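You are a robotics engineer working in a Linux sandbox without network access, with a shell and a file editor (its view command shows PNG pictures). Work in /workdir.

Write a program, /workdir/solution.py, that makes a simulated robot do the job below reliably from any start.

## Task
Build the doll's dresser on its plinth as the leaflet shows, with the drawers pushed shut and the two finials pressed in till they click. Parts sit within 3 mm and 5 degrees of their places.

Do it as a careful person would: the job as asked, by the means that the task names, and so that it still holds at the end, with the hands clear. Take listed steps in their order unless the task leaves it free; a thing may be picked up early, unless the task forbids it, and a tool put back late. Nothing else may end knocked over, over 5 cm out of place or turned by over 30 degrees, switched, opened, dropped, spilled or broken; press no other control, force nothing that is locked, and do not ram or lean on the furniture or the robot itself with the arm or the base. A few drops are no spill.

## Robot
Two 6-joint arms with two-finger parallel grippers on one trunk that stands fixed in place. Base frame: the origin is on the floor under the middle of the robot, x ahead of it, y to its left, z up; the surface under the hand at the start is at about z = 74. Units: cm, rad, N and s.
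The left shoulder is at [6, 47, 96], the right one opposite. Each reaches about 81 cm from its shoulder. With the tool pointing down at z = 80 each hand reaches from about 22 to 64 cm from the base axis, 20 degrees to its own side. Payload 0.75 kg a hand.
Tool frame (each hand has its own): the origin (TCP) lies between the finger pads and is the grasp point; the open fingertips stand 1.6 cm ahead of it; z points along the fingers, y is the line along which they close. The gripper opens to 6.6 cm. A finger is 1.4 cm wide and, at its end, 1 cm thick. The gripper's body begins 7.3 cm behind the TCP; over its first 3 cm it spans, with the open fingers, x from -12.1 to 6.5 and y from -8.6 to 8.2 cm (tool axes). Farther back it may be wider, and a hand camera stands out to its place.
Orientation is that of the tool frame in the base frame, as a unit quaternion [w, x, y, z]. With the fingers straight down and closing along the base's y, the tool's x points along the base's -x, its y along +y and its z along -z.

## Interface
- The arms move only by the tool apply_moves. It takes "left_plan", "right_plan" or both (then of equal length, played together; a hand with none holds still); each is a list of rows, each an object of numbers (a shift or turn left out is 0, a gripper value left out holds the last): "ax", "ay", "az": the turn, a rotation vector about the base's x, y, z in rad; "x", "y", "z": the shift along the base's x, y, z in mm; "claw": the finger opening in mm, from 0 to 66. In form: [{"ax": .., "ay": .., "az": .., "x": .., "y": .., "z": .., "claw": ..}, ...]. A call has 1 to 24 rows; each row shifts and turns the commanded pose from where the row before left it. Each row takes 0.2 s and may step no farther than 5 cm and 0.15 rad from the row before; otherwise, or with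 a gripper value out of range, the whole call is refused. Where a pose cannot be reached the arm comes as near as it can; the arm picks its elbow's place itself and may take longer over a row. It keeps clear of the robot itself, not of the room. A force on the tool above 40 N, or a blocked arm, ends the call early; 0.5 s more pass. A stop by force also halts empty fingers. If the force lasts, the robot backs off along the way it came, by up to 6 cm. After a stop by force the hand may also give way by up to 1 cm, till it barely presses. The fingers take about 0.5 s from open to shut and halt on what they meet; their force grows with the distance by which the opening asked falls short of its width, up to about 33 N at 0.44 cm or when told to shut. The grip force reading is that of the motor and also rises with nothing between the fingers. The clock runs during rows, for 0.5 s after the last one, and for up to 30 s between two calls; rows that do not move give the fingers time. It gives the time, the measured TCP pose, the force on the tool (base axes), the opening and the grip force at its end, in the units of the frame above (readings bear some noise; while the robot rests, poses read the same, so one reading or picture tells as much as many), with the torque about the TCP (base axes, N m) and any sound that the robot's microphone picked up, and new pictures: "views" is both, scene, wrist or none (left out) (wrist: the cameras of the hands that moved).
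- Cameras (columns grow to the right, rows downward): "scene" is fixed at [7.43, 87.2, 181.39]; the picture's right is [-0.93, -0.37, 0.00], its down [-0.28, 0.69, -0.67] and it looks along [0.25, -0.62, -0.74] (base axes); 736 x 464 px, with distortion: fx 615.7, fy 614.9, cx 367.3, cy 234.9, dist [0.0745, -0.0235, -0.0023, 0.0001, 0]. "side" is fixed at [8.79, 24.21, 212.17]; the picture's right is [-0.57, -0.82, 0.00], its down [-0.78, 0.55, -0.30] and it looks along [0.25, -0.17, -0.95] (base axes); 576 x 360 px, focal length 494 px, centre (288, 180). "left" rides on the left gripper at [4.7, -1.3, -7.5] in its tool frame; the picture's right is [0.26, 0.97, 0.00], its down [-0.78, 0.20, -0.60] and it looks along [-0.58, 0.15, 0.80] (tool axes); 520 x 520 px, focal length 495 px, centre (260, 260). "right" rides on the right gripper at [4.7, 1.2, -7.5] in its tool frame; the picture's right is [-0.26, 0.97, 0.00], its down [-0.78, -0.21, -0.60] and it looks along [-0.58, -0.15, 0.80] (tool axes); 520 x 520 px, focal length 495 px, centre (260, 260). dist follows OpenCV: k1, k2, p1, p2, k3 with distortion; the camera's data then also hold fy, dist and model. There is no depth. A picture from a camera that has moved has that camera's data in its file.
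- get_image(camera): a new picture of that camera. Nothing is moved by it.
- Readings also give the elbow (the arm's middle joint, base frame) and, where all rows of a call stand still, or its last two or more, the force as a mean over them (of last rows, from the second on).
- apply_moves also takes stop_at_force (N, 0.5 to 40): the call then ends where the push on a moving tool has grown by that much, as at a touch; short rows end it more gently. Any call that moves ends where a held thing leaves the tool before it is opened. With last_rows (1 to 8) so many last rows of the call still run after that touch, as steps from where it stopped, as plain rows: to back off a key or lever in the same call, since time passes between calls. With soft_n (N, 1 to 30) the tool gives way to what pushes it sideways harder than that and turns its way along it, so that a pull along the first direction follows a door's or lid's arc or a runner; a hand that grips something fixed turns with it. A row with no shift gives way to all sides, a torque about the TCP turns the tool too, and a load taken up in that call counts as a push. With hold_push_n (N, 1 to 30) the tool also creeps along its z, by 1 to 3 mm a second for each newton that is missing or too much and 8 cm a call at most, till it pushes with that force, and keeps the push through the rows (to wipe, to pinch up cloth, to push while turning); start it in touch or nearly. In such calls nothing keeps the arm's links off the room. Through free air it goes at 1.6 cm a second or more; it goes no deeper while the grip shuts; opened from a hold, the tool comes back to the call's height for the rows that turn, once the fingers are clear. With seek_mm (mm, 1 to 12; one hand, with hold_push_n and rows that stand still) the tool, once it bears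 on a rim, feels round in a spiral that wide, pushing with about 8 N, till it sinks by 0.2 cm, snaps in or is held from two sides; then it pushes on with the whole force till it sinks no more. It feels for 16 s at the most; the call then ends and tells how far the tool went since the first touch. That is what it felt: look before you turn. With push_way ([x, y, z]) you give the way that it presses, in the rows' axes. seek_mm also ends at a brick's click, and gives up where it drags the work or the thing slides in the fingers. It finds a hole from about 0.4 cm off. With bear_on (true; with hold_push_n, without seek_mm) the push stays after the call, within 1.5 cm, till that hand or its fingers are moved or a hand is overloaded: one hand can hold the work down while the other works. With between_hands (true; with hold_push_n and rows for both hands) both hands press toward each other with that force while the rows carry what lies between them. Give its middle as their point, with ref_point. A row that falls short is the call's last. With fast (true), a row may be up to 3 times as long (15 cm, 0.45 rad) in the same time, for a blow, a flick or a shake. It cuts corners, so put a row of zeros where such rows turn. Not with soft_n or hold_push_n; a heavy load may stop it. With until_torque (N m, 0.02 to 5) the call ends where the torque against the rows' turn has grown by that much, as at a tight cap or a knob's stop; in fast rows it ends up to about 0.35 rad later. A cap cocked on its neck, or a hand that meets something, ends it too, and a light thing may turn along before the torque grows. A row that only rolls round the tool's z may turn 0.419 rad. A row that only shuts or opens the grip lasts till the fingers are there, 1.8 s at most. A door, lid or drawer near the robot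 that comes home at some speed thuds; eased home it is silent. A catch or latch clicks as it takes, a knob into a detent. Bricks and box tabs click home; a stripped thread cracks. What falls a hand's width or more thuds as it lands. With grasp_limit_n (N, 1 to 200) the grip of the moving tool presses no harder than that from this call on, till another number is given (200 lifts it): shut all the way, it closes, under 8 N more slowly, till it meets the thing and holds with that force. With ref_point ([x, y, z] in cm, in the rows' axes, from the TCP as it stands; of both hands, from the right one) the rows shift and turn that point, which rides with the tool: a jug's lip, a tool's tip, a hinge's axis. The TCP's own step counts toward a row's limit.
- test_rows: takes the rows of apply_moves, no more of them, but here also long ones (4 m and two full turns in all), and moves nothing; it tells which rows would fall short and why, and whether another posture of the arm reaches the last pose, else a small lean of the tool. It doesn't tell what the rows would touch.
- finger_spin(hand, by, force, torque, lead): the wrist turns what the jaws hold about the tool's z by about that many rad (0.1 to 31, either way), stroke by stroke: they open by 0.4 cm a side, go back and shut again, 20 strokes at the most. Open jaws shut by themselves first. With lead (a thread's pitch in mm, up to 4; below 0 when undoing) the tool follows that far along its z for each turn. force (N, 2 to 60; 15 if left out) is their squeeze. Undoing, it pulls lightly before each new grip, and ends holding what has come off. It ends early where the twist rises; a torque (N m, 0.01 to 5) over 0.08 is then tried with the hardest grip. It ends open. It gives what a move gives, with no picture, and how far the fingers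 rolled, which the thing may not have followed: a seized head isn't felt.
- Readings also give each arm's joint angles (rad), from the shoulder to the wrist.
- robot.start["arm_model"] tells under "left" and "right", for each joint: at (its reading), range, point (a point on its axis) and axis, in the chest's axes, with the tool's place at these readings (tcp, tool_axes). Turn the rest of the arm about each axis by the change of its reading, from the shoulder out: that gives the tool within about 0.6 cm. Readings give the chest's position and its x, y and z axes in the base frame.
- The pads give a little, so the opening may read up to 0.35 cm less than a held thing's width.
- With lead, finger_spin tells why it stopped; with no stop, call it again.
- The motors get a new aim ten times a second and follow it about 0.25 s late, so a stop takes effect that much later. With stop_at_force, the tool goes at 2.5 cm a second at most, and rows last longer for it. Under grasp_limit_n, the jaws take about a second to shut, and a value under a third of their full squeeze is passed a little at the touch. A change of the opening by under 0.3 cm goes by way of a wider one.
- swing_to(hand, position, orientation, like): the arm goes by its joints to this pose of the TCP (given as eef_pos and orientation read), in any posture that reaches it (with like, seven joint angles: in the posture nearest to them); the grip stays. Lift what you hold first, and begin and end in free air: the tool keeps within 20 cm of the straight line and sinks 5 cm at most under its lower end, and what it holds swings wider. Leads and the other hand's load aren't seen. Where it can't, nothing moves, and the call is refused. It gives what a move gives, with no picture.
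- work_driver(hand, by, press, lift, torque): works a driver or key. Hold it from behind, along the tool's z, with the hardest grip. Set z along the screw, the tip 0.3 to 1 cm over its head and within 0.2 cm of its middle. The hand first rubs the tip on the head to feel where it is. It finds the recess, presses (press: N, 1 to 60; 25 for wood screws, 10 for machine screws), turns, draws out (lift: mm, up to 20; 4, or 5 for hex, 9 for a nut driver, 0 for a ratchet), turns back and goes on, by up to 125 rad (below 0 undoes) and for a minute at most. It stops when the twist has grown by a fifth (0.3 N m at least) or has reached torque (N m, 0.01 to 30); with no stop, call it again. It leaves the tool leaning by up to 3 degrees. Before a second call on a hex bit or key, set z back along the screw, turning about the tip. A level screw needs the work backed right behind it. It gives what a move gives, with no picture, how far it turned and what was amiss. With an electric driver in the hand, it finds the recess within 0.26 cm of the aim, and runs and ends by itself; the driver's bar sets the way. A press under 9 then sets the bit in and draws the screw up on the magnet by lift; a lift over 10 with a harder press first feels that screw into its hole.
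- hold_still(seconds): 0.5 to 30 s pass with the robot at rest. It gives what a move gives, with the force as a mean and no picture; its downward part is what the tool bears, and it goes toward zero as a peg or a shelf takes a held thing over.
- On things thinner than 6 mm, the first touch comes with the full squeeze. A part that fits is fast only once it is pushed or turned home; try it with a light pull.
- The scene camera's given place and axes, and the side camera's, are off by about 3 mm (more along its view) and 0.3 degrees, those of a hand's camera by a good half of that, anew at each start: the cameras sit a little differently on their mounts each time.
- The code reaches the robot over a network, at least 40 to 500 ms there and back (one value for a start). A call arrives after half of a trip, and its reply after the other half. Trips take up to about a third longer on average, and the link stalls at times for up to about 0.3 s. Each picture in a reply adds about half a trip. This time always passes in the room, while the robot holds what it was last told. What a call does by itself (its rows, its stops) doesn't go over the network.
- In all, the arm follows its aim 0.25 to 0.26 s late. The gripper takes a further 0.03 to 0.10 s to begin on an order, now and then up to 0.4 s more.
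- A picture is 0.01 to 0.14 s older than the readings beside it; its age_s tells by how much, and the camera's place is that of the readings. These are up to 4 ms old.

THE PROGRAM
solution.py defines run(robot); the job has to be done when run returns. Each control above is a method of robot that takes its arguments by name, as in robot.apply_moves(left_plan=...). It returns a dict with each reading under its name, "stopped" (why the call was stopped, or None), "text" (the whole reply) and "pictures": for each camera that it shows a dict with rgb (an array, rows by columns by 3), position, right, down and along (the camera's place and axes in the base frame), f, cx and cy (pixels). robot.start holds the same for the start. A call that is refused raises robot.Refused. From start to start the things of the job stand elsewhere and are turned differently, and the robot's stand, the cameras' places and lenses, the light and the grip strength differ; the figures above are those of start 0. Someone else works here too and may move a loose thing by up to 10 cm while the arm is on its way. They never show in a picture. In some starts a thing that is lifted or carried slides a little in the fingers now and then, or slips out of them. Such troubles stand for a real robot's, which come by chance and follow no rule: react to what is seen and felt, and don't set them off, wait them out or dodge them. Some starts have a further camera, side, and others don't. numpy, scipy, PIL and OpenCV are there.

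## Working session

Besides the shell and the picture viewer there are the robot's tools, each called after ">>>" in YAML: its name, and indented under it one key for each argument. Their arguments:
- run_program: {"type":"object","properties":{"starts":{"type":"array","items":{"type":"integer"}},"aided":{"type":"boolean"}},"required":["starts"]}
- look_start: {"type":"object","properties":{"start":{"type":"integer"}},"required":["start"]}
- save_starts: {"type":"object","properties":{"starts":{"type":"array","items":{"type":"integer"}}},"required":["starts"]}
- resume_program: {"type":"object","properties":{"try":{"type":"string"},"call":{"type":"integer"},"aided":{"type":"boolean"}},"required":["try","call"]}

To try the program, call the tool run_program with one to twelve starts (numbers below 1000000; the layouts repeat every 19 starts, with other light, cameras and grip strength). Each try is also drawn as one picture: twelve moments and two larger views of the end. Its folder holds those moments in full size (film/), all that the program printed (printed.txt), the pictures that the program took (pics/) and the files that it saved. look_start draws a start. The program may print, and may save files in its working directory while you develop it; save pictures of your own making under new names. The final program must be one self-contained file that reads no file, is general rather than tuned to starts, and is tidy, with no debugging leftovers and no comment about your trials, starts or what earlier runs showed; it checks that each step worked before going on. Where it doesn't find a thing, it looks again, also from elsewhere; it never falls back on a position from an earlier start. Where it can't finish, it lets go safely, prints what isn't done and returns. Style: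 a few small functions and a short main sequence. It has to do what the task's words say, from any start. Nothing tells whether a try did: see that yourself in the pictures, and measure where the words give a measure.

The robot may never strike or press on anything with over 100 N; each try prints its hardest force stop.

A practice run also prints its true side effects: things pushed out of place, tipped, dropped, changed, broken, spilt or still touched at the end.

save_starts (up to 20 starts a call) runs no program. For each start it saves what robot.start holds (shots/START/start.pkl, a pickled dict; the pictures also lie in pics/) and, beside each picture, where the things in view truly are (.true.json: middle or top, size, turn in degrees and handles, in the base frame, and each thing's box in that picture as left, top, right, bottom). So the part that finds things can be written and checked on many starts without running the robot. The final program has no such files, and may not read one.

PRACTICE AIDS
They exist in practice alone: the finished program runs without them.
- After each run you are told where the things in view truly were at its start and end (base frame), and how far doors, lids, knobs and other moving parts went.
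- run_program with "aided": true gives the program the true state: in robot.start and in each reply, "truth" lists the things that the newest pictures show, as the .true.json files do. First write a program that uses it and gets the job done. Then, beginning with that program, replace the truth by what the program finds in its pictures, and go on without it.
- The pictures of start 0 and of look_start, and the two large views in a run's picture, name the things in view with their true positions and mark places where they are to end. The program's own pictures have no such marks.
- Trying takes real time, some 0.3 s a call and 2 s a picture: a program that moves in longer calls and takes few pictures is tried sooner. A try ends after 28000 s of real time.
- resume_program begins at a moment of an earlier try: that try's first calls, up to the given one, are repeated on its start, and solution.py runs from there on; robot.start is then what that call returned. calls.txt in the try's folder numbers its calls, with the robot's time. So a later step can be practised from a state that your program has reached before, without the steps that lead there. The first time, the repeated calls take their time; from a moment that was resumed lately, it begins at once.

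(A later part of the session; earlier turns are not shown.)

```bash
cd /workdir && cat src/c_things.py src/d_arm.py
```

```text
# ---------------------------------------------------------------- things and steps

IN_PLACE = spread(.07, .07, .05, .015, .015, .012)
IN_HOLDER = spread(.12, .12, .03, .02, .015, .02)
ON_MAT = spread(.5, .5, .04, .015, .015, .12)
LET_GO = spread(.2, .2, .2, .04, .04, .04)
GRIPPED = spread(.2, .06, .2, .02, .06, .02)
ASKEW = spread(.6, .3, .6, .15, .15, .15)


class Thing:
    """Its pose is in the kit's frame or, while an arm holds it, in that tool's.
    Before each look it is believed to be at home, with the covariance doubt."""

    def __init__(self, name, at, doubt=None, holder=None):
        self.name, self.goal, self.width, self.redness = name, None, None, 0
        self.edges_in_view = self.edges_found = 0
        self.expect(at, doubt, holder)

    def expect(self, at, doubt, holder=None):
        self.pose, self.home, self.doubt, self.holder = at, at, doubt, holder

    @property
    def shape(self):
        return SHAPES[self.name]

    @property
    def where(self):
        return self.holder.where @ self.pose if self.holder else self.pose

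    @property
    def seen(self):
        return self.edges_found > max(12, .45 * self.edges_in_view)

    @property
    def clearly_seen(self):
        return self.edges_found > max(20, .62 * self.edges_in_view)

    @property
    def merit(self):
        return 3 * self.edges_found - self.edges_in_view

    @property
    def missed(self):
        return self.edges_in_view > 30 and self.edges_found < .35 * self.edges_in_view

    def overlaps(self, other):
        points = place(inv(other.where) @ self.where, self.shape.points)
        return ((points > other.shape.low - .1) & (points < other.shape.high + .1)).all(1).mean() > .3

    def twists(self):
        return np.kron(np.eye(2), self.holder.where[:3, :3] if self.holder else np.eye(3))

    def from_home(self):
        return step_to(self.home, self.pose)

    def nudge(self, step):
        self.pose = moved(self.pose, step)


HOLDERS = [("plinth", 0, 0, .7), ("drawer shelf", -3.5, -18.2, 1.1), ("worktop", 5.2, -18.2, 1.3),
           ("back panel", 6.8, 25.5, 8.5), ("cornice", -11, -18.2, 1.3),
           *[("cupboard side", -16.35, y, 4.6) for y in (12.5, 17.2, 21.9)],
           *[("rack side", -16.6, y, 5.1) for y in (27, 31.5)],
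           *[("plate shelf", x, y, 1.1) for x, y in ((-17.5, -18.2), (.9, 21.5))],
           *[("finial", x, -30.8, 1.8) for x in (.5, 4.45)]]
DRAWERS = ["red drawer", "blue drawer"]
KIT = collections.Counter([name for name, *_ in HOLDERS] + 2 * DRAWERS)

# A part goes in along `way` and meets its mates at each gate, a distance before its goal.
# The fingers let go `short` of the goal; a fingertip can push it home at `spot` on the part.
Step = collections.namedtuple("Step", "name goal way mates gates spot force short", defaults=(3, 0))
STEPS = [
    *[Step("cupboard side", shift(-.35, y, 4.9), -Z, "plinth", [.9], (.8, 0, 3.5)) for y in POSTS],
    Step("drawer shelf", shift(-.35, 0, 4.92), X, "cupboard side", [4.5, 2.25], (-2.25, 1.2, 0), 0),
    Step("worktop", shift(0, 0, 8.9), -Z, "cupboard side", [.9], (0, 0, .5)),
    Step("back panel", shift(2.235, 0, 9), -Z, "worktop", [8.9, 4.7, .9], (0, 0, 8.5), 2),
    *[Step(name, shift(-1, y, z), X, "cupboard side", [4.55], (-2.9, 0, 0), 0, 1.8)
      for name, z in (("red drawer", 3), ("blue drawer", 6.8)) for y in (-3.1, 3.1)],
    *[Step("rack side", shift(.8, y, 13.4), -Z, "worktop", [.9], (0, 0, 4.9)) for y in POSTS[::2]],
    *[Step("plate shelf", shift(.8, 0, z), X, "rack side", [2.4, 1.2], (-1.2, 0, 0), 0) for z in (12.15, 14.95)],
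    Step("cornice", shift(.8, 0, 17.9), -Z, "rack side", [.9], (0, 0, .5)),
    *[Step("finial", shift(.8, y, 19.1), -Z, "cornice", [.9], (0, 0, 1.6), 8) for y in (-4, 4)],
]

# ---------------------------------------------------------------- arms

UPPER_ARM, FOREARM, HAND = np.array([5.955, 0, 30]), 30, 19.98
JOINT_RANGE = np.array([(-2.9, -1.7, .45, -2.9, .25, -2.9), (2.9, 1.15, 2.75, 2.9, 1.95, 2.9)])
STIFFNESS = np.array([5000, 26500, 22000, 1000, 4300, 900])
SAG_BY_LEVER = np.array([0, 1.85, 1.5, 9, 5.5, 0]) * 1e-4
FRICTION = np.array([5.3, 3.3, 4, 1.3, 1.2, 3.6]) * 1e-3
DRIFT = spread(.004, .006, .006, .012, .012, .012, .1, .1, .1)
OPEN = 6.6


class Arm:
    """error: what to add to the six joint readings and to the shoulder's place to get the true ones.
    order: the joint angles last asked for, from which the soft joints rest off by sag, friction and trim.
    trim: what is learnt from the misses, in a lasting part and one for the present posture."""

    def __init__(self, robot, name, kit):
        start, self.robot, self.name, self.kit = robot.start, robot, name, kit
        self.sign = -1 if name == "left" else 1
        self.base = inv(kit) @ shift(*start["chest position"]) @ shift(6, -47 * self.sign)
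        self.error = self.home = np.zeros(9)
        self.doubt = spread(.015, .015, .02, .05, .05, .05, .6, .6, .6)
        self.order, self.trim = None, np.zeros((2, 6))
        self.read(start)
        mount = inv(kit @ self.where) @ camera_pose(start["pictures"][name])
        self.camera = Thing("camera", mount, spread(.15, .15, .2, .003, .003, .003), self)

    def read(self, reply):
        """Takes in the coarse joint readings, refined by the finer one of the tool's place."""
        coarse = np.delete(reply[self.name + "_joint angles"], 2)
        axes, places, T = self.chain(coarse)
        off = place(inv(self.kit), reply[self.name + "_eef_pos"]) + self.error[6:] - T[:3, 3]
        self.reading = coarse + np.linalg.pinv(np.cross(axes, T[:3, 3] - places).T) @ off
        self.opening = reply[self.name + "_opening"]
        self.where = self.tool(self.angles)

    @property
    def angles(self):
        return self.reading + self.error[:6]

    def chain(self, q):
        """The axes and places of the six joints at the angles q, and the tool's pose."""
        R, at = self.base[:3, :3], self.base[:3, 3] + self.error[6:] + np.zeros(np.shape(q)[:-1] + (3,))
        axes, places = [], []
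        links = (0 * Z, UPPER_ARM, FOREARM * Z, 0 * Z, 0 * Z, HAND * Z)
        for j, (axis, link) in enumerate(zip((self.sign * Z, Y, Y, self.sign * Z, Y, self.sign * Z), links)):
            R = R @ rotation(axis, q[..., j])
            axes.append(R @ axis)
            places.append(at)
            at = at + R @ link
        return np.stack(axes, -2), np.stack(places, -2), pose(at, R)

    def tool(self, q):
        return self.chain(q)[2]

    def solve(self, T):
        """The joint angles that bring the tool to T; not numbers where there are none."""
        T = inv(shift(*self.error[6:]) @ self.base) @ T
        x, y, z = np.moveaxis(T[..., :3, 3] - HAND * T[..., :3, 2], -1, 0)
        upper, kink = norm(UPPER_ARM), np.arctan2(UPPER_ARM[0], UPPER_ARM[2])
        bend = np.arccos(np.clip((x * x + y * y + z * z - upper ** 2 - FOREARM ** 2) / (2 * upper * FOREARM), -1, 1))
        waist = np.arctan2(y, x)
        lean = np.arctan2(np.hypot(x, y), z) - np.arctan2(FOREARM * np.sin(bend), upper + FOREARM * np.cos(bend))
        W = rotation(Y, -lean - bend) @ rotation(Z, -waist) @ T[..., :3, :3]
        q = np.stack([self.sign * waist, lean - kink, bend + kink, self.sign * np.arctan2(W[..., 1, 2], W[..., 0, 2]),
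                      np.arccos(np.clip(W[..., 2, 2], -1, 1)), self.sign * np.arctan2(W[..., 2, 1], -W[..., 2, 0])], -1)
        return np.where(((q > JOINT_RANGE[0]) & (q < JOINT_RANGE[1])).all(-1, keepdims=True), q, np.nan)

    def twists(self):
        """How the tool shifts and turns with each of the nine errors."""
        axes, places, T = self.chain(self.angles)
        return np.c_[np.c_[np.cross(axes, T[:3, 3] - places), axes].T, np.eye(6, 3)]

    def from_home(self):
        return self.error - self.home

    def nudge(self, step):
        self.error = self.error + step
        self.where = self.tool(self.angles)

    def parts(self):
        """What the cameras may see of this hand."""
        fingers = [Thing((name, side), shift(y=side * self.opening / 2), holder=self)
                   for name in ("fingertip", "finger") for side in (-1, 1)]
        return fingers + [Thing("hand", np.eye(4), holder=self)]

    def sag(self, q):
        """How far the arm's weight turns each joint from its order."""
        axes, places, T = self.chain(q)
        hand = T[..., None, :3, :] @ (-.8, 0, -10, 1) - places
        forearm, upper_arm = [(places[..., [j], :] - places) * (np.arange(6) < j)[:, None] for j in (3, 2)]
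        return SAG_BY_LEVER * (np.cross(1.1 * hand + forearm + upper_arm, -Z) * axes).sum(-1)

    def at_ease(self):
        """The order under which the joints stay where they are and push nowhere."""
        return self.reading - self.sag(self.angles) - self.trim.sum(0)

    def get_in_step(self):
        """Makes the standing order known again, as it is not at the start or after a stop."""
        if self.order is None:
            order = self.at_ease()
            T = self.kit @ shift(*-self.error[6:]) @ self.tool(order)
            try:
                self.read(self.robot.swing_to(
                    hand=self.name, position=T[:3, 3].tolist(), like=np.insert(order, 2, 0).tolist(),
                    orientation=np.roll(Rotation.from_matrix(T[:3, :3]).as_quat(), 1).tolist()))
                self.order = order
            except self.robot.Refused:
                self.order = self.reading

    def rows(self, orders):
        """The rows of apply_moves that lead from the standing order through these."""
        poses, rows = self.kit @ self.tool(np.vstack([self.order, orders])), []
        for A, B in zip(poses, poses[1:]):
            step = step_to(A, B)
            count = int(max(norm(step[:3]) / 4.9, norm(step[3:]) / .145)) + 1
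            row = step * (10, 10, 10, 1, 1, 1) / count
            rows += [dict(zip(("x", "y", "z", "ax", "ay", "az"), row.tolist()))] * count
        return rows

    def send(self, orders, opening=None, wait=1):
        """Fingers that are to close do so at once, fingers that are to open only at the end."""
        self.get_in_step()
        rows = self.rows(orders) + [{"x": 0}] * wait
        if opening is not None:
            first = 0 if opening < self.opening else len(rows) - wait - 1
            rows[first:] = [dict(row, claw=10 * opening) for row in rows[first:]]
        for part in np.array_split(rows, (len(rows) + 23) // 24):
            before, self.order = self.reading, None
            reply = self.robot.apply_moves(**{self.name + "_plan": list(part)})
            self.read(reply)
            self.doubt = self.doubt + DRIFT * norm((self.reading - before) * (1, 1, 1, .5, .5, .5))
            if reply["stopped"] or "out of reach" in reply["text"]:
                raise Mishap(f"the {self.name} arm stopped: {reply['stopped'] or 'out of reach'}")
        self.order = orders[-1]
        return reply

    def follow(self, path, force=None, opening=None):
        """Moves through true joint angles, a row each, leading each joint by its friction.
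        With a force, it ends pushing so; without, it is in free air and learns its trim."""
        path, rows = np.vstack([self.angles, path]), np.arange(len(path))
        heading = np.clip((path[np.minimum(rows + 3, len(rows))] - path[np.maximum(rows - 4, 0)]) / .002, -1, 1)
        sag = self.sag(path[1:])
        self.trim[1] *= np.exp(-norm(path[-1] - path[0]) / .4)
        orders = path[1:] - self.error[:6] - sag - self.trim.sum(0) + (FRICTION + .4 * abs(sag)) * heading
        if force is not None:
            orders += (rows[:, None] + 1) / len(rows) * (force @ self.twists()[:3, :6]) / STIFFNESS
        reply = self.send(orders, opening)
        if force is None:
            miss = np.clip(self.angles - path[-1], -.012, .012)
            self.trim = self.trim + [.1 * miss * (abs(heading[-1]) == 1), .4 * miss]
        return reply

    def line(self, T, pace):
        """The joint path of a straight move to T, in rows of about pace."""
        step = step_to(self.where, T)
        count = int(max(norm(step[:3]), 12 * norm(step[3:])) / pace) + 2
        path = self.solve(np.array([moved(self.where, step * share) for share in eased(count)]))
        if not (abs(np.diff(np.vstack([self.angles, path]), axis=0)) < .5).all():
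            raise Mishap(f"the {self.name} arm cannot go straight there")
        return path

    def go(self, T, opening=None):
        self.follow(self.line(T, .7), opening=opening)

    def slide(self, T, force=0 * Z):
        """Moves slowly and straight while in touch with something."""
        return self.follow(self.line(T, .3), force)

    def settle(self, T, within=.12, tries=3):
        """Goes to T, and again till the readings say that it is there."""
        for _ in range(tries):
            if norm(step_to(self.where, T) * (1, 1, 1, 5, 5, 5)) > within:
                self.go(T)

    def run_up(self, T, way, within, tries=5):
        """Comes to T along way, and again till the readings show the tool on that line."""
        last_bit = self.solve(np.array([shift(*-way * back) @ T for back in (.45, .25, .1, 0)]))
        for _ in range(tries):
            self.follow(np.vstack([self.line(shift(*-way * .65) @ T, .5), last_bit]))
            miss = step_to(self.where, T)
            if norm(np.r_[np.cross(miss[:3], way), 4 * miss[3:]]) < within:
                return

    def grip(self, opening):
        self.send([self.at_ease()], opening, wait=4)


def eased(count):
    share = np.arange(1, count + 1) / count
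    return share - np.sin(2 * np.pi * share) / (2 * np.pi) * .5
```

```bash
cd /workdir && cat src/e_vision.py src/f_cell.py
```

```text
# ---------------------------------------------------------------- seeing

Drawing = collections.namedtuple("Drawing", "near face colours normals owners hidden")
Edges = collections.namedtuple("Edges", "owner point normal tints contrast clarity width")
HUE_FIRST = np.eye(3) - .6 / 3


def camera_pose(picture):
    axes = Rotation.from_matrix(np.array([picture[k] for k in ("right", "down", "along")]).T)
    return pose(picture["position"], axes.as_matrix())


class View:
    """A picture without distortion, and the camera (a Thing) that took it."""

    def __init__(self, picture, camera):
        self.rgb, self.camera, self.f = picture["rgb"], camera, picture["f"]
        self.centre = np.array([picture["cx"], picture["cy"]]) - .5
        if "dist" in picture:
            lens = [np.array([(self.f, 0, self.centre[0]), (0, fy, self.centre[1]), (0, 0, 1)])
                    for fy in (picture["fy"], self.f)]
            self.rgb = cv2.undistort(self.rgb, lens[0], np.array(picture["dist"]), None, lens[1])
        self.size = np.array(self.rgb.shape[1::-1])

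    def halved(self):
        rgb = cv2.resize(self.rgb, None, fx=.5, fy=.5, interpolation=cv2.INTER_AREA)
        return View(dict(rgb=rgb, f=self.f / 2, **dict(zip(("cx", "cy"), (self.centre + .5) / 2))), self.camera)

    def pixels(self, local):
        return local[..., :2] / local[..., 2:] * self.f + self.centre

    def project(self, points):
        return self.pixels(place(inv(self.camera.where), points))

    def on_plane(self, pixel, height):
        """Where the ray through a pixel meets a level plane."""
        C = self.camera.where
        ray = C[:3, :3] @ np.append((pixel - self.centre) / self.f, 1)
        return C[:3, 3] + ray * (height - C[2, 3]) / ray[2]


def before_lens(corners, nearest=1.5):
    if corners[:, 2].min() > nearest:
        return corners
    kept = []
    for a, b in zip(corners, np.roll(corners, -1, 0)):
        kept += [a] if a[2] > nearest else []
        kept += [a + (b - a) * (nearest - a[2]) / (b[2] - a[2])] if (a[2] > nearest) != (b[2] > nearest) else []
    return np.reshape(kept, (-1, 3))


def draw(view, things):
    """Which face each pixel should show (0: none), its inverse depth, and where the robot is in the way."""
    near, face = np.zeros(view.size[::-1], np.float32), np.zeros(view.size[::-1], np.int32)
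    u, v = [((np.arange(n) - c) / view.f).astype(np.float32) for n, c in zip(view.size, view.centre)]
    colours, facing, owners = [np.full((1, 3), np.nan)], [np.zeros((1, 3))], [-1]
    for index, thing in enumerate(things):
        shape, M = thing.shape, inv(view.camera.where) @ thing.where
        normals, first = shape.normals @ M[:3, :3].T, len(owners)
        offsets = (normals * place(M, shape.anchors)).sum(1)
        colours.append(shape.colours * (.6 + .4 * shape.normals @ thing.where[2, :3]).clip(.35)[:, None])
        facing.append(normals)
        owners += [index] * len(normals)
        corners = place(M, shape.starts)
        if (corners[:, :2] > corners[:, 2:] * (u[-1], v[-1])).all(0).any() or \
                (corners[:, :2] < corners[:, 2:] * (u[0], v[0])).all(0).any():
            continue
        for i in np.flatnonzero(offsets < -1e-6):
            rings = [view.pixels(r) for r in (before_lens(place(M, r)) for r in shape.rings[i]) if len(r) > 2]
            if not rings:
                continue
            (x0, y0), (x1, y1) = np.clip([rings[0].min(0), rings[0].max(0) + 2], 0, view.size).astype(int)
            if x1 > x0 and y1 > y0:
                outline = [np.round((r - (x0, y0)) * 16).astype(np.int32) for r in rings]
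                inside = cv2.fillPoly(np.zeros((y1 - y0, x1 - x0), np.uint8), outline, 1, shift=4)
                a, b, c = (normals[i] / offsets[i]).astype(np.float32)
                plane = a * u[x0:x1] + (b * v[y0:y1, None] + c)
                front = (inside > 0) & (plane > near[y0:y1, x0:x1])
                near[y0:y1, x0:x1][front], face[y0:y1, x0:x1][front] = plane[front], first + i
    owners = np.array(owners)
    robot = np.array([is_robot(thing) for thing in things] + [False])[owners][face]
    hidden = cv2.dilate(robot.astype(np.uint8), np.ones((11, 11))) > 0
    return Drawing(near, face, np.vstack(colours), np.vstack(facing), owners, hidden)


def is_robot(thing):
    return thing.holder is not None and thing.doubt is None


def tint(rgb):
    """Colour without brightness, as two numbers."""
    r, g, b = np.moveaxis(np.log(np.float32(rgb) + 12), -1, 0)
    return np.stack([r - g, (r + g) / 2 - b], -1)


def edge_samples(view, shape, M):
    """Points along the edges of a shape that stands at M before the camera, about 5 pixels apart,
    with the number of the edge that each lies on."""
    ends = [view.pixels(np.maximum(place(M, end), (-np.inf, -np.inf, 5))) for end in (shape.starts, shape.ends)]
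    counts = np.clip(norm(ends[1] - ends[0], axis=1) / 5 + .6, 0, 150).astype(int)
    edge = np.repeat(np.arange(len(counts)), counts)
    share = (np.arange(len(edge)) - np.repeat(np.cumsum(counts) - counts, counts) + .5) / counts[edge]
    return shape.starts[edge] + share[:, None] * (shape.ends - shape.starts)[edge], edge


def visible_edges(view, things):
    """Points on the things' edges that the view should show, with the colours on their two sides.
    Inside corners are left out, as shadows blur them."""
    drawing, found = draw(view, things), []
    for index, thing in enumerate(things):
        if is_robot(thing) or thing.name == "table":
            continue
        shape, M = thing.shape, inv(view.camera.where) @ thing.where
        points, edge = edge_samples(view, shape, M)
        local = place(M, points)
        at = view.pixels(np.maximum(local, (-np.inf, -np.inf, 1)))
        keep = (local[:, 2] > 2) & (at > 5).all(1) & (at < view.size - 6).all(1)
        points, edge, local, at = points[keep], edge[keep], local[keep], at[keep]
        along = unit(shape.ends - shape.starts)[edge] @ M[:3, :3].T
        normal = unit(view.pixels(local + .01 * along) - at)[:, ::-1] * (-1, 1)
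        far_in, inner, outer, far_out = [tuple(np.round(at + d * normal).astype(int).T[::-1])
                                         for d in (-2.5, -1.5, 1.5, 2.7)]
        own, beyond = shape.face_of[edge] + np.argmax(drawing.owners == index), drawing.face[outer]
        keep = (drawing.face[far_in] == own) & (drawing.face[inner] == own) & ~drawing.hidden[inner]
        keep &= (beyond != own) & (beyond == drawing.face[far_out]) & (drawing.near[outer] * (local[:, 2] - .25) < 1)
        keep &= ((drawing.normals[own] * drawing.normals[beyond]).sum(1) < .8) \
            | (drawing.near[outer] * (local[:, 2] + .4) < 1) \
            | (norm(unit(drawing.colours[own]) - unit(drawing.colours[beyond]), axis=1) > .03)
        rays = np.c_[(np.transpose(far_out[::-1]) - view.centre) / view.f, np.ones(len(own))]
        keep &= ((rays - drawing.near[far_out][:, None] * local) * drawing.normals[own]).sum(1) < 1e-5
        found.append([a[keep] for a in (np.full(len(edge), index), points, at, normal, np.c_[own, beyond])])
    owner, points, at, normals, faces = map(np.concatenate, zip(*found))
    across = at[:, None, None] + np.multiply.outer((-1, 1), np.arange(3, 20))[..., None] * normals[:, None, None]
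    across = np.clip(np.round(across).astype(int), 0, view.size - 1)
    widths = 3 + np.cumprod(drawing.face[across[..., 1], across[..., 0]] == faces[..., None], 2).sum(2).min(1)
    rays = unit(np.c_[(at - view.centre) / view.f, np.ones(len(at))])
    glancing = (drawing.normals[faces] * rays[:, None]).sum(2, keepdims=True) > -.15
    sides = np.where(glancing, np.nan, drawing.colours[faces])
    cast = (tint(view.rgb[::4, ::4]) - tint(drawing.colours)[drawing.face[::4, ::4]])[~drawing.hidden[::4, ::4]]
    tints = tint(sides) + np.nanmedian(np.vstack([cast, (0, 0)]), axis=0).clip(-.15, .15)
    contrast = np.nan_to_num(np.log((sides[:, 1] + 12) / (sides[:, 0] + 12))) @ HUE_FIRST
    hued = norm(tints[:, 0] - tints[:, 1], axis=1) > .2
    clarity = np.where(hued, 1, np.clip(2 * norm(contrast, axis=1), .12, .6))
    return Edges(owner, points, normals, tints, contrast, clarity, np.where(hued, np.inf, widths))


def edge_points(things, edges):
    poses = np.array([thing.where for thing in things])[edges.owner]
    return (poses[:, :3, :3] @ edges.point[..., None])[..., 0] + poses[:, :3, 3]


def match(view, things, edges, radius):
    """For each edge point the best fitting edge of the picture within radius pixels, and its strength."""
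    if not len(edges.owner):
        return np.zeros((0, 2)), np.zeros(0)
    at, steps = view.project(edge_points(things, edges)), np.arange(-radius - 2.5, radius + 2.51, .5)
    grid = np.float32(at[:, None] + steps[:, None] * edges.normal[:, None])
    smooth = cv2.GaussianBlur(np.float32(view.rgb), (0, 0), max(.7, radius / 10))
    colours = cv2.remap(smooth, grid, None, cv2.INTER_LINEAR, borderMode=cv2.BORDER_REPLICATE)
    change = (colours[:, 2:] - colours[:, :-2])[:, 3:-3]
    likeness = (unit(change / (colours[:, 4:-4] + 12) @ HUE_FIRST) * unit(edges.contrast)[:, None]).sum(2)
    clarity = edges.clarity[:, None]
    strength = norm(change, axis=2) * (clarity * np.maximum(likeness, 0) ** 2 + .3 * (1 - clarity))
    tints = tint(colours)
    leeway = .07 + .2 * np.square(edges.tints).sum(2)
    off_colour = sum(np.nan_to_num(np.square(side - edges.tints[:, [k]]).sum(2) / leeway[:, [k]])
                     for k, side in enumerate((tints[:, :-10], tints[:, 10:])))
    before, here, after, offsets = strength[:, :-2], strength[:, 1:-1], strength[:, 2:], steps[5:-5]
    trust = np.maximum(np.exp(-off_colour), .1) * np.clip((here - 2) / 20, 0, 1.5)
    merit = ((here >= before) & (here > after)) * trust * np.exp(-(offsets / radius) ** 2)
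    best = np.arange(len(at)), merit.argmax(1)
    between = .25 * (before - after)[best] / np.minimum((before + after - 2 * here)[best], -1e-6)
    offset = offsets[best[1]] + np.clip(between, -.5, .5)
    return at + offset[:, None] * edges.normal, (merit[best] > 0) * (edges.width >= radius) * np.minimum(trust[best], 1)


def misses_and_slopes(view, things, edges, targets, free):
    """How far in pixels each edge point lies off its match, and how that changes with each free number."""
    points, C = edge_points(things, edges), view.camera.where
    local = place(inv(C), points)
    miss = ((targets - view.pixels(local)) * edges.normal).sum(1)
    slope = np.c_[edges.normal, -(edges.normal * local[:, :2]).sum(1) / local[:, 2]] * view.f / local[:, 2:] @ C[:3, :3].T
    columns = []
    for body in free:
        carries = np.array([body in (thing, thing.holder) for thing in things], float)[edges.owner]
        carries -= body in (view.camera, view.camera.holder)
        columns.append(carries[:, None] * np.c_[slope, np.cross(points - body.where[:3, 3], slope)] @ body.twists())
    return miss, np.hstack(columns)


def fit(views, things, free, rounds=((14, 9), (6, 4), (3,))):
    """Moves the free arms, cameras and things, within their doubts, till their edges lie on the pictures'.
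    Gives the doubts that remain."""
    prior, cuts = block_diag(*[inv(body.doubt) for body in free]), np.cumsum([len(body.doubt) for body in free])
    for radii in rounds:
        outlines = [visible_edges(view, things) for view in views]
        for radius in radii:
            matches = [match(view, things, edges, radius) for view, edges in zip(views, outlines)]
            for _ in range(3):
                weight, pull = prior.copy(), -prior @ np.concatenate([body.from_home() for body in free])
                tally = np.zeros((2, len(things)))
                for view, edges, (targets, strength) in zip(views, outlines, matches):
                    miss, slopes = misses_and_slopes(view, things, edges, targets, free)
                    weighted = slopes.T * (strength / (1 + (miss / (radius / 5)) ** 2) / max(2, radius / 3) ** 2)
                    weight, pull = weight + weighted @ slopes, pull + weighted @ miss
                    hits = (abs(miss) < 1.3) & (strength > .05)
                    tally += [np.bincount(edges.owner, edges.clarity * counted, len(things)) for counted in (1, hits)]
                for body, step in zip(free, np.split(np.linalg.solve(weight, pull), cuts)):
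                    body.nudge(step)
    for thing, counts in zip(things, tally.T):
        thing.edges_in_view, thing.edges_found = counts
    doubts = inv(weight)
    return [doubts[end - len(body.doubt):end, end - len(body.doubt):end] for body, end in zip(free, cuts)]


def rough_aim(view, things, body):
    """The step of body, which carries the camera, that best lays a blurred drawing on the picture."""
    def detail(rgb):
        small = np.log(cv2.resize(rgb.astype(np.float32), None, fx=.5, fy=.5, interpolation=cv2.INTER_AREA) + 20)
        return cv2.GaussianBlur(small, (0, 0), .8) - cv2.GaussianBlur(small, (0, 0), 4)

    half, C = view.halved(), view.camera.where
    drawing = draw(half, things)
    riding = np.array([thing.holder is body for thing in things] + [False])[drawing.owners][drawing.face]
    usable = cv2.erode(np.uint8(~(drawing.hidden | riding))[::2, ::2], np.ones((5, 5)))[..., None]
    expected = detail(np.nan_to_num(drawing.colours, nan=150)[drawing.face]) * usable
    actual = cv2.copyMakeBorder(detail(half.rgb) * usable, *[20] * 4, cv2.BORDER_CONSTANT)
    twists, ahead = body.twists(), C[:3, 3] + 30 * C[:3, 2] - body.where[:3, 3]
    slide = C[:3, :2].T @ (twists[:3] + np.cross(twists[3:].T, ahead).T) * -view.f / 4 / 30
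    slopes = np.vstack([slide, np.degrees(C[:3, 2] @ twists[3:])])
    doubt = slopes @ body.doubt @ slopes.T + np.eye(3) * .3
    shifts, options = np.moveaxis(np.mgrid[-20:21, -20:21][::-1], 0, -1), []
    for roll in np.linspace(-2.4, 2.4, 9) * np.sqrt(doubt[2, 2]):
        rolled = cv2.warpAffine(expected, cv2.getRotationMatrix2D(tuple(half.centre / 2), roll, 1), expected.shape[1::-1])
        change = np.dstack([shifts, np.full(shifts.shape[:2], roll)])
        merit = cv2.matchTemplate(actual, rolled, cv2.TM_CCORR) * np.exp(-(change @ inv(doubt) * change).sum(2) / 80)
        options.append((merit.max(), *change.reshape(-1, 3)[merit.argmax()]))
    return body.doubt @ slopes.T @ inv(doubt) @ max(options)[1:]


# ---------------------------------------------------------------- finding things

RESTS = [turn(X, a) for a in (0, 180, 90, -90)] + [turn(Y, a) for a in (90, -90)]


def resting_poses(shape, yaw_step):
    """The ways in which a part can lie on the mat, at the origin."""
    for rest in RESTS:
        corners = place(rest, shape.starts)
        height = -corners[:, 2].min()
        foot = np.ptp(corners[corners[:, 2] < .05 - height], axis=0)
        if foot[:2].max() > height and (foot[:2].min() > height or np.ptp(corners[:, 2]) < 1.5):
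            yield from (shift(z=height) @ turn(Z, yaw) @ rest for yaw in range(0, 360, yaw_step))


def on_mat(point, margin=0):
    return (abs(point[..., :2] - (-6, 0)) < np.add((15, 34), margin)).all()


class Misfit:
    """Where a view shows other colours than the known things should give, and what would explain that."""

    def __init__(self, view, things):
        self.view = view.halved()
        self.drawing = draw(self.view, things)
        self.actual, expected = tint(self.view.rgb), tint(self.drawing.colours)[self.drawing.face]
        self.usable = (self.drawing.face > 0) & ~self.drawing.hidden
        for name in ("mat", "table"):
            ground = self.usable & np.isin(self.drawing.owners[self.drawing.face], [i for i, t in enumerate(things) if t.name == name])
            if ground.sum() > 2000:
                expected[ground] += np.median((self.actual - expected)[ground], axis=0).clip(-.25, .25)
        self.error = np.where(self.usable, np.minimum(np.square(self.actual - expected).sum(2), .25), 0)

    def spots(self):
        """The middles of the patches on or near the mat that are not explained, the largest first."""
        patches = cv2.morphologyEx(np.uint8(self.error > .06), cv2.MORPH_OPEN, np.ones((4, 4)))
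        _, _, stats, middles = cv2.connectedComponentsWithStats(patches)
        return [middles[i] for i in np.argsort(-stats[1:, 4]) + 1
                if stats[i, 4] > 40 and on_mat(self.view.on_plane(middles[i], 0), (2, 12))]

    def best_near(self, name, T, reach):
        """How much a part explains at best when slid from T by up to reach pixels, and its pose then."""
        drawing = draw(self.view, [Thing(name, T)])
        shown = np.uint8((drawing.face > 0) & ((drawing.near > .9 * self.drawing.near) | self.drawing.hidden))
        x, y, width, height = cv2.boundingRect(shown)
        if not width:
            return 0, T
        tints, gain = np.round(tint(drawing.colours)[drawing.face[y:y + height, x:x + width]] * 3), 0
        shown, window = shown[y:y + height, x:x + width] > 0, np.s_[y:y + height + 2 * reach, x:x + width + 2 * reach]
        for kind in np.unique(tints[shown], axis=0):
            mask = shown & (tints == kind).all(2)
            colour = tint(drawing.colours)[drawing.face[y:y + height, x:x + width][mask]].mean(0)
            after = np.minimum(np.square(self.actual - colour).sum(2) * .5, .25) * self.usable
            gain = gain + cv2.matchTemplate(np.pad(np.float32(self.error - after), reach)[window], np.float32(mask), cv2.TM_CCORR)
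        pixel = self.view.project(T[:3, 3]) + np.array(np.unravel_index(gain.argmax(), gain.shape))[::-1] - reach
        return gain.max(), pose(self.view.on_plane(pixel, T[2, 3]), T[:3, :3])


def find_kit(picture):
    """The kit's frame in the robot's, from the green mat and what is fixed on it, or None."""
    given, height = camera_pose(picture), 76.5
    view = View(picture, Thing("camera", given))
    grid = np.moveaxis(np.mgrid[0:110:.5, -80:80:.5, height:height + 1][..., 0], 0, -1)
    from_above = cv2.remap(view.rgb, np.float32(view.project(grid)), None, cv2.INTER_LINEAR)
    redness, yellowness = np.moveaxis(tint(from_above), -1, 0)
    green = np.float32((redness < -.12) & (yellowness > -.12) & (from_above[..., 1] > 35))
    outline, options = np.moveaxis(np.mgrid[-42:42:.5, -42:42:.5, 0:1][..., 0], 0, -1), []
    for yaw in range(-45, 46):
        beyond = (abs(place(shift(6) @ turn(Z, -yaw), outline.reshape(-1, 3))[:, :2]) - (15, 34)).max(1)
        fits = cv2.matchTemplate(green, np.float32((beyond < 0) - 1. * ((beyond > 0) & (beyond < 3))).reshape(168, 168), cv2.TM_CCORR)
        options.append((fits.max(), yaw, *np.unravel_index(fits.argmax(), fits.shape)))
    _, yaw, row, column = max(options)
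    view.camera.expect(inv(shift(*grid[row + 84, column + 84]) @ turn(Z, yaw)) @ given, spread(2, 2, 2, .01, .01, .03))
    things = [Thing(name, np.eye(4)) for name in ("mat", "table")] + [Thing(name, shift(*at)) for name, *at in HOLDERS]
    fit([view], things, [view.camera], ((8, 6), (4, 3), (3,)))
    kit = given @ inv(view.camera.pose)
    if sum(thing.edges_found - .4 * thing.edges_in_view for thing in things) > 0:
        return pose(kit[:3, 3], rotation(Z, np.arctan2(kit[1, 0], kit[0, 0])))


class Cell:
    """The arms and all that is known to be around them."""

    def __init__(self, robot, kit):
        self.robot, self.setbacks = robot, 0
        self.arms = [Arm(robot, name, kit) for name in ("left", "right")]
        self.fixtures = [Thing(name, np.eye(4)) for name in ("mat", "table")]
        self.keep_off = [Thing("platform", inv(kit)), Thing("leaflet", shift(11, 0, -1.8) @ turn(Y, 30))]
        self.parts = [Thing(name, shift(*at), IN_HOLDER) for name, *at in HOLDERS]
        self.parts[0].goal, self.parts[0].doubt = self.parts[0].pose, IN_PLACE

    @property
    def lost(self):
        return sorted(KIT - collections.Counter(part.name for part in self.parts))

    def other(self, arm):
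        return self.arms[arm is self.arms[0]]

    def load(self, arm):
        return next((part for part in self.parts if part.holder is arm), None)

    def scenery(self, but=None):
        return self.fixtures + [part for part in self.parts if part is not but] + [p for arm in self.arms for p in arm.parts()]

    def obstacles(self, but=None):
        return self.fixtures + self.keep_off + [part for part in self.parts if part is not but and not part.holder]

    def photo(self, arm):
        return View(self.robot.get_image(camera=arm.name)["pictures"][arm.name], arm.camera)

    def look(self, *arms):
        """Corrects the arms and the parts by new pictures of these arms' cameras."""
        views = [self.photo(arm) for arm in arms]
        self.study(views)
        return views

    def study(self, views):
        for view in views:
            view.camera.holder.nudge(rough_aim(view, self.scenery(), view.camera.holder))
        for arm, doubt in zip(self.arms, fit(views, self.scenery(), self.arms + self.parts)):
            arm.home, arm.doubt = arm.error, doubt + .02 * DRIFT
        for view in views:
            self.tell_colours(view)

    def tell_colours(self, view):
        """Names each loose drawer by the colour that its front has shown so far."""
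        things, (redness, yellowness) = self.scenery(), np.moveaxis(tint(view.rgb), -1, 0)
        drawing, votes = draw(view, things), np.int8(redness > .55) - (yellowness < -.3)
        for index, part in enumerate(things):
            if part.name in DRAWERS and part.goal is None and part.seen:
                front = np.flatnonzero(drawing.owners == index)[:6]
                part.redness += votes[np.isin(drawing.face, front) & ~drawing.hidden].sum()
                part.name = DRAWERS[int(part.redness < 0)] if abs(part.redness) > 20 else part.name

    def calibrate(self, view):
        """Finds how a hand's camera sits on its mount, by the fingertips in its picture."""
        fingers = view.camera.holder.parts()
        fingers[0].doubt = fingers[1].doubt = IN_PLACE
        view.camera.doubt, = fit([view], fingers, [view.camera], ((16, 10), (6, 4), (3,)))

    def fitting(self, views, candidates, but=None):
        """Those candidates whose edges can be laid on the pictures', the best first."""
        for part in candidates:
            fit(views, self.scenery(but) + [part], [part], ((10, 6), (4, 3)))
        return sorted([part for part in candidates if part.clearly_seen], key=lambda part: -part.merit)

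    def identify(self, view, misfit, spot):
        """The lost part that explains a spot of the picture, in its holder or lying anyhow."""
        for upright in (True, False):
            options = [(*misfit.best_near(name, shift(*at), 1), name) for name, *at in HOLDERS if name in self.lost]
            for name in self.lost:
                for T in [T for T in resting_poses(SHAPES[name], 20) if (T[2, 2] > .9) == upright]:
                    at = misfit.view.on_plane(spot, T[2, 3])
                    at = at if on_mat(at) else misfit.view.on_plane(spot, T[2, 3] - 1.8)
                    options.append((*misfit.best_near(name, pose(at, T[:3, :3]), 20), name))
            options.sort(key=lambda option: -option[0])
            candidates = [Thing(name, T, ON_MAT) for gain, T, name in options[:5] if gain > 5]
            found = [(misfit.best_near(part.name, part.pose, 1)[0], part) for part in self.fitting([view], candidates)
                     if not any(part.overlaps(known) for known in self.parts)]
            gain, part = max(found, key=lambda pair: pair[0], default=(0, None))
            if gain > 5:
                return part

    def search(self, view):
        """Looks in one picture for the lost parts."""
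        tried = []
        while self.lost and len(tried) < 6:
            misfit = Misfit(view, self.scenery())
            spots = [spot for spot in misfit.spots() if all(norm(spot - old) > 12 for old in tried)]
            if not spots:
                return
            tried.append(spots[0])
            part = self.identify(view, misfit, spots[0])
            if part:
                part.home = part.pose
                self.parts.append(part)
                self.tell_colours(view)
```

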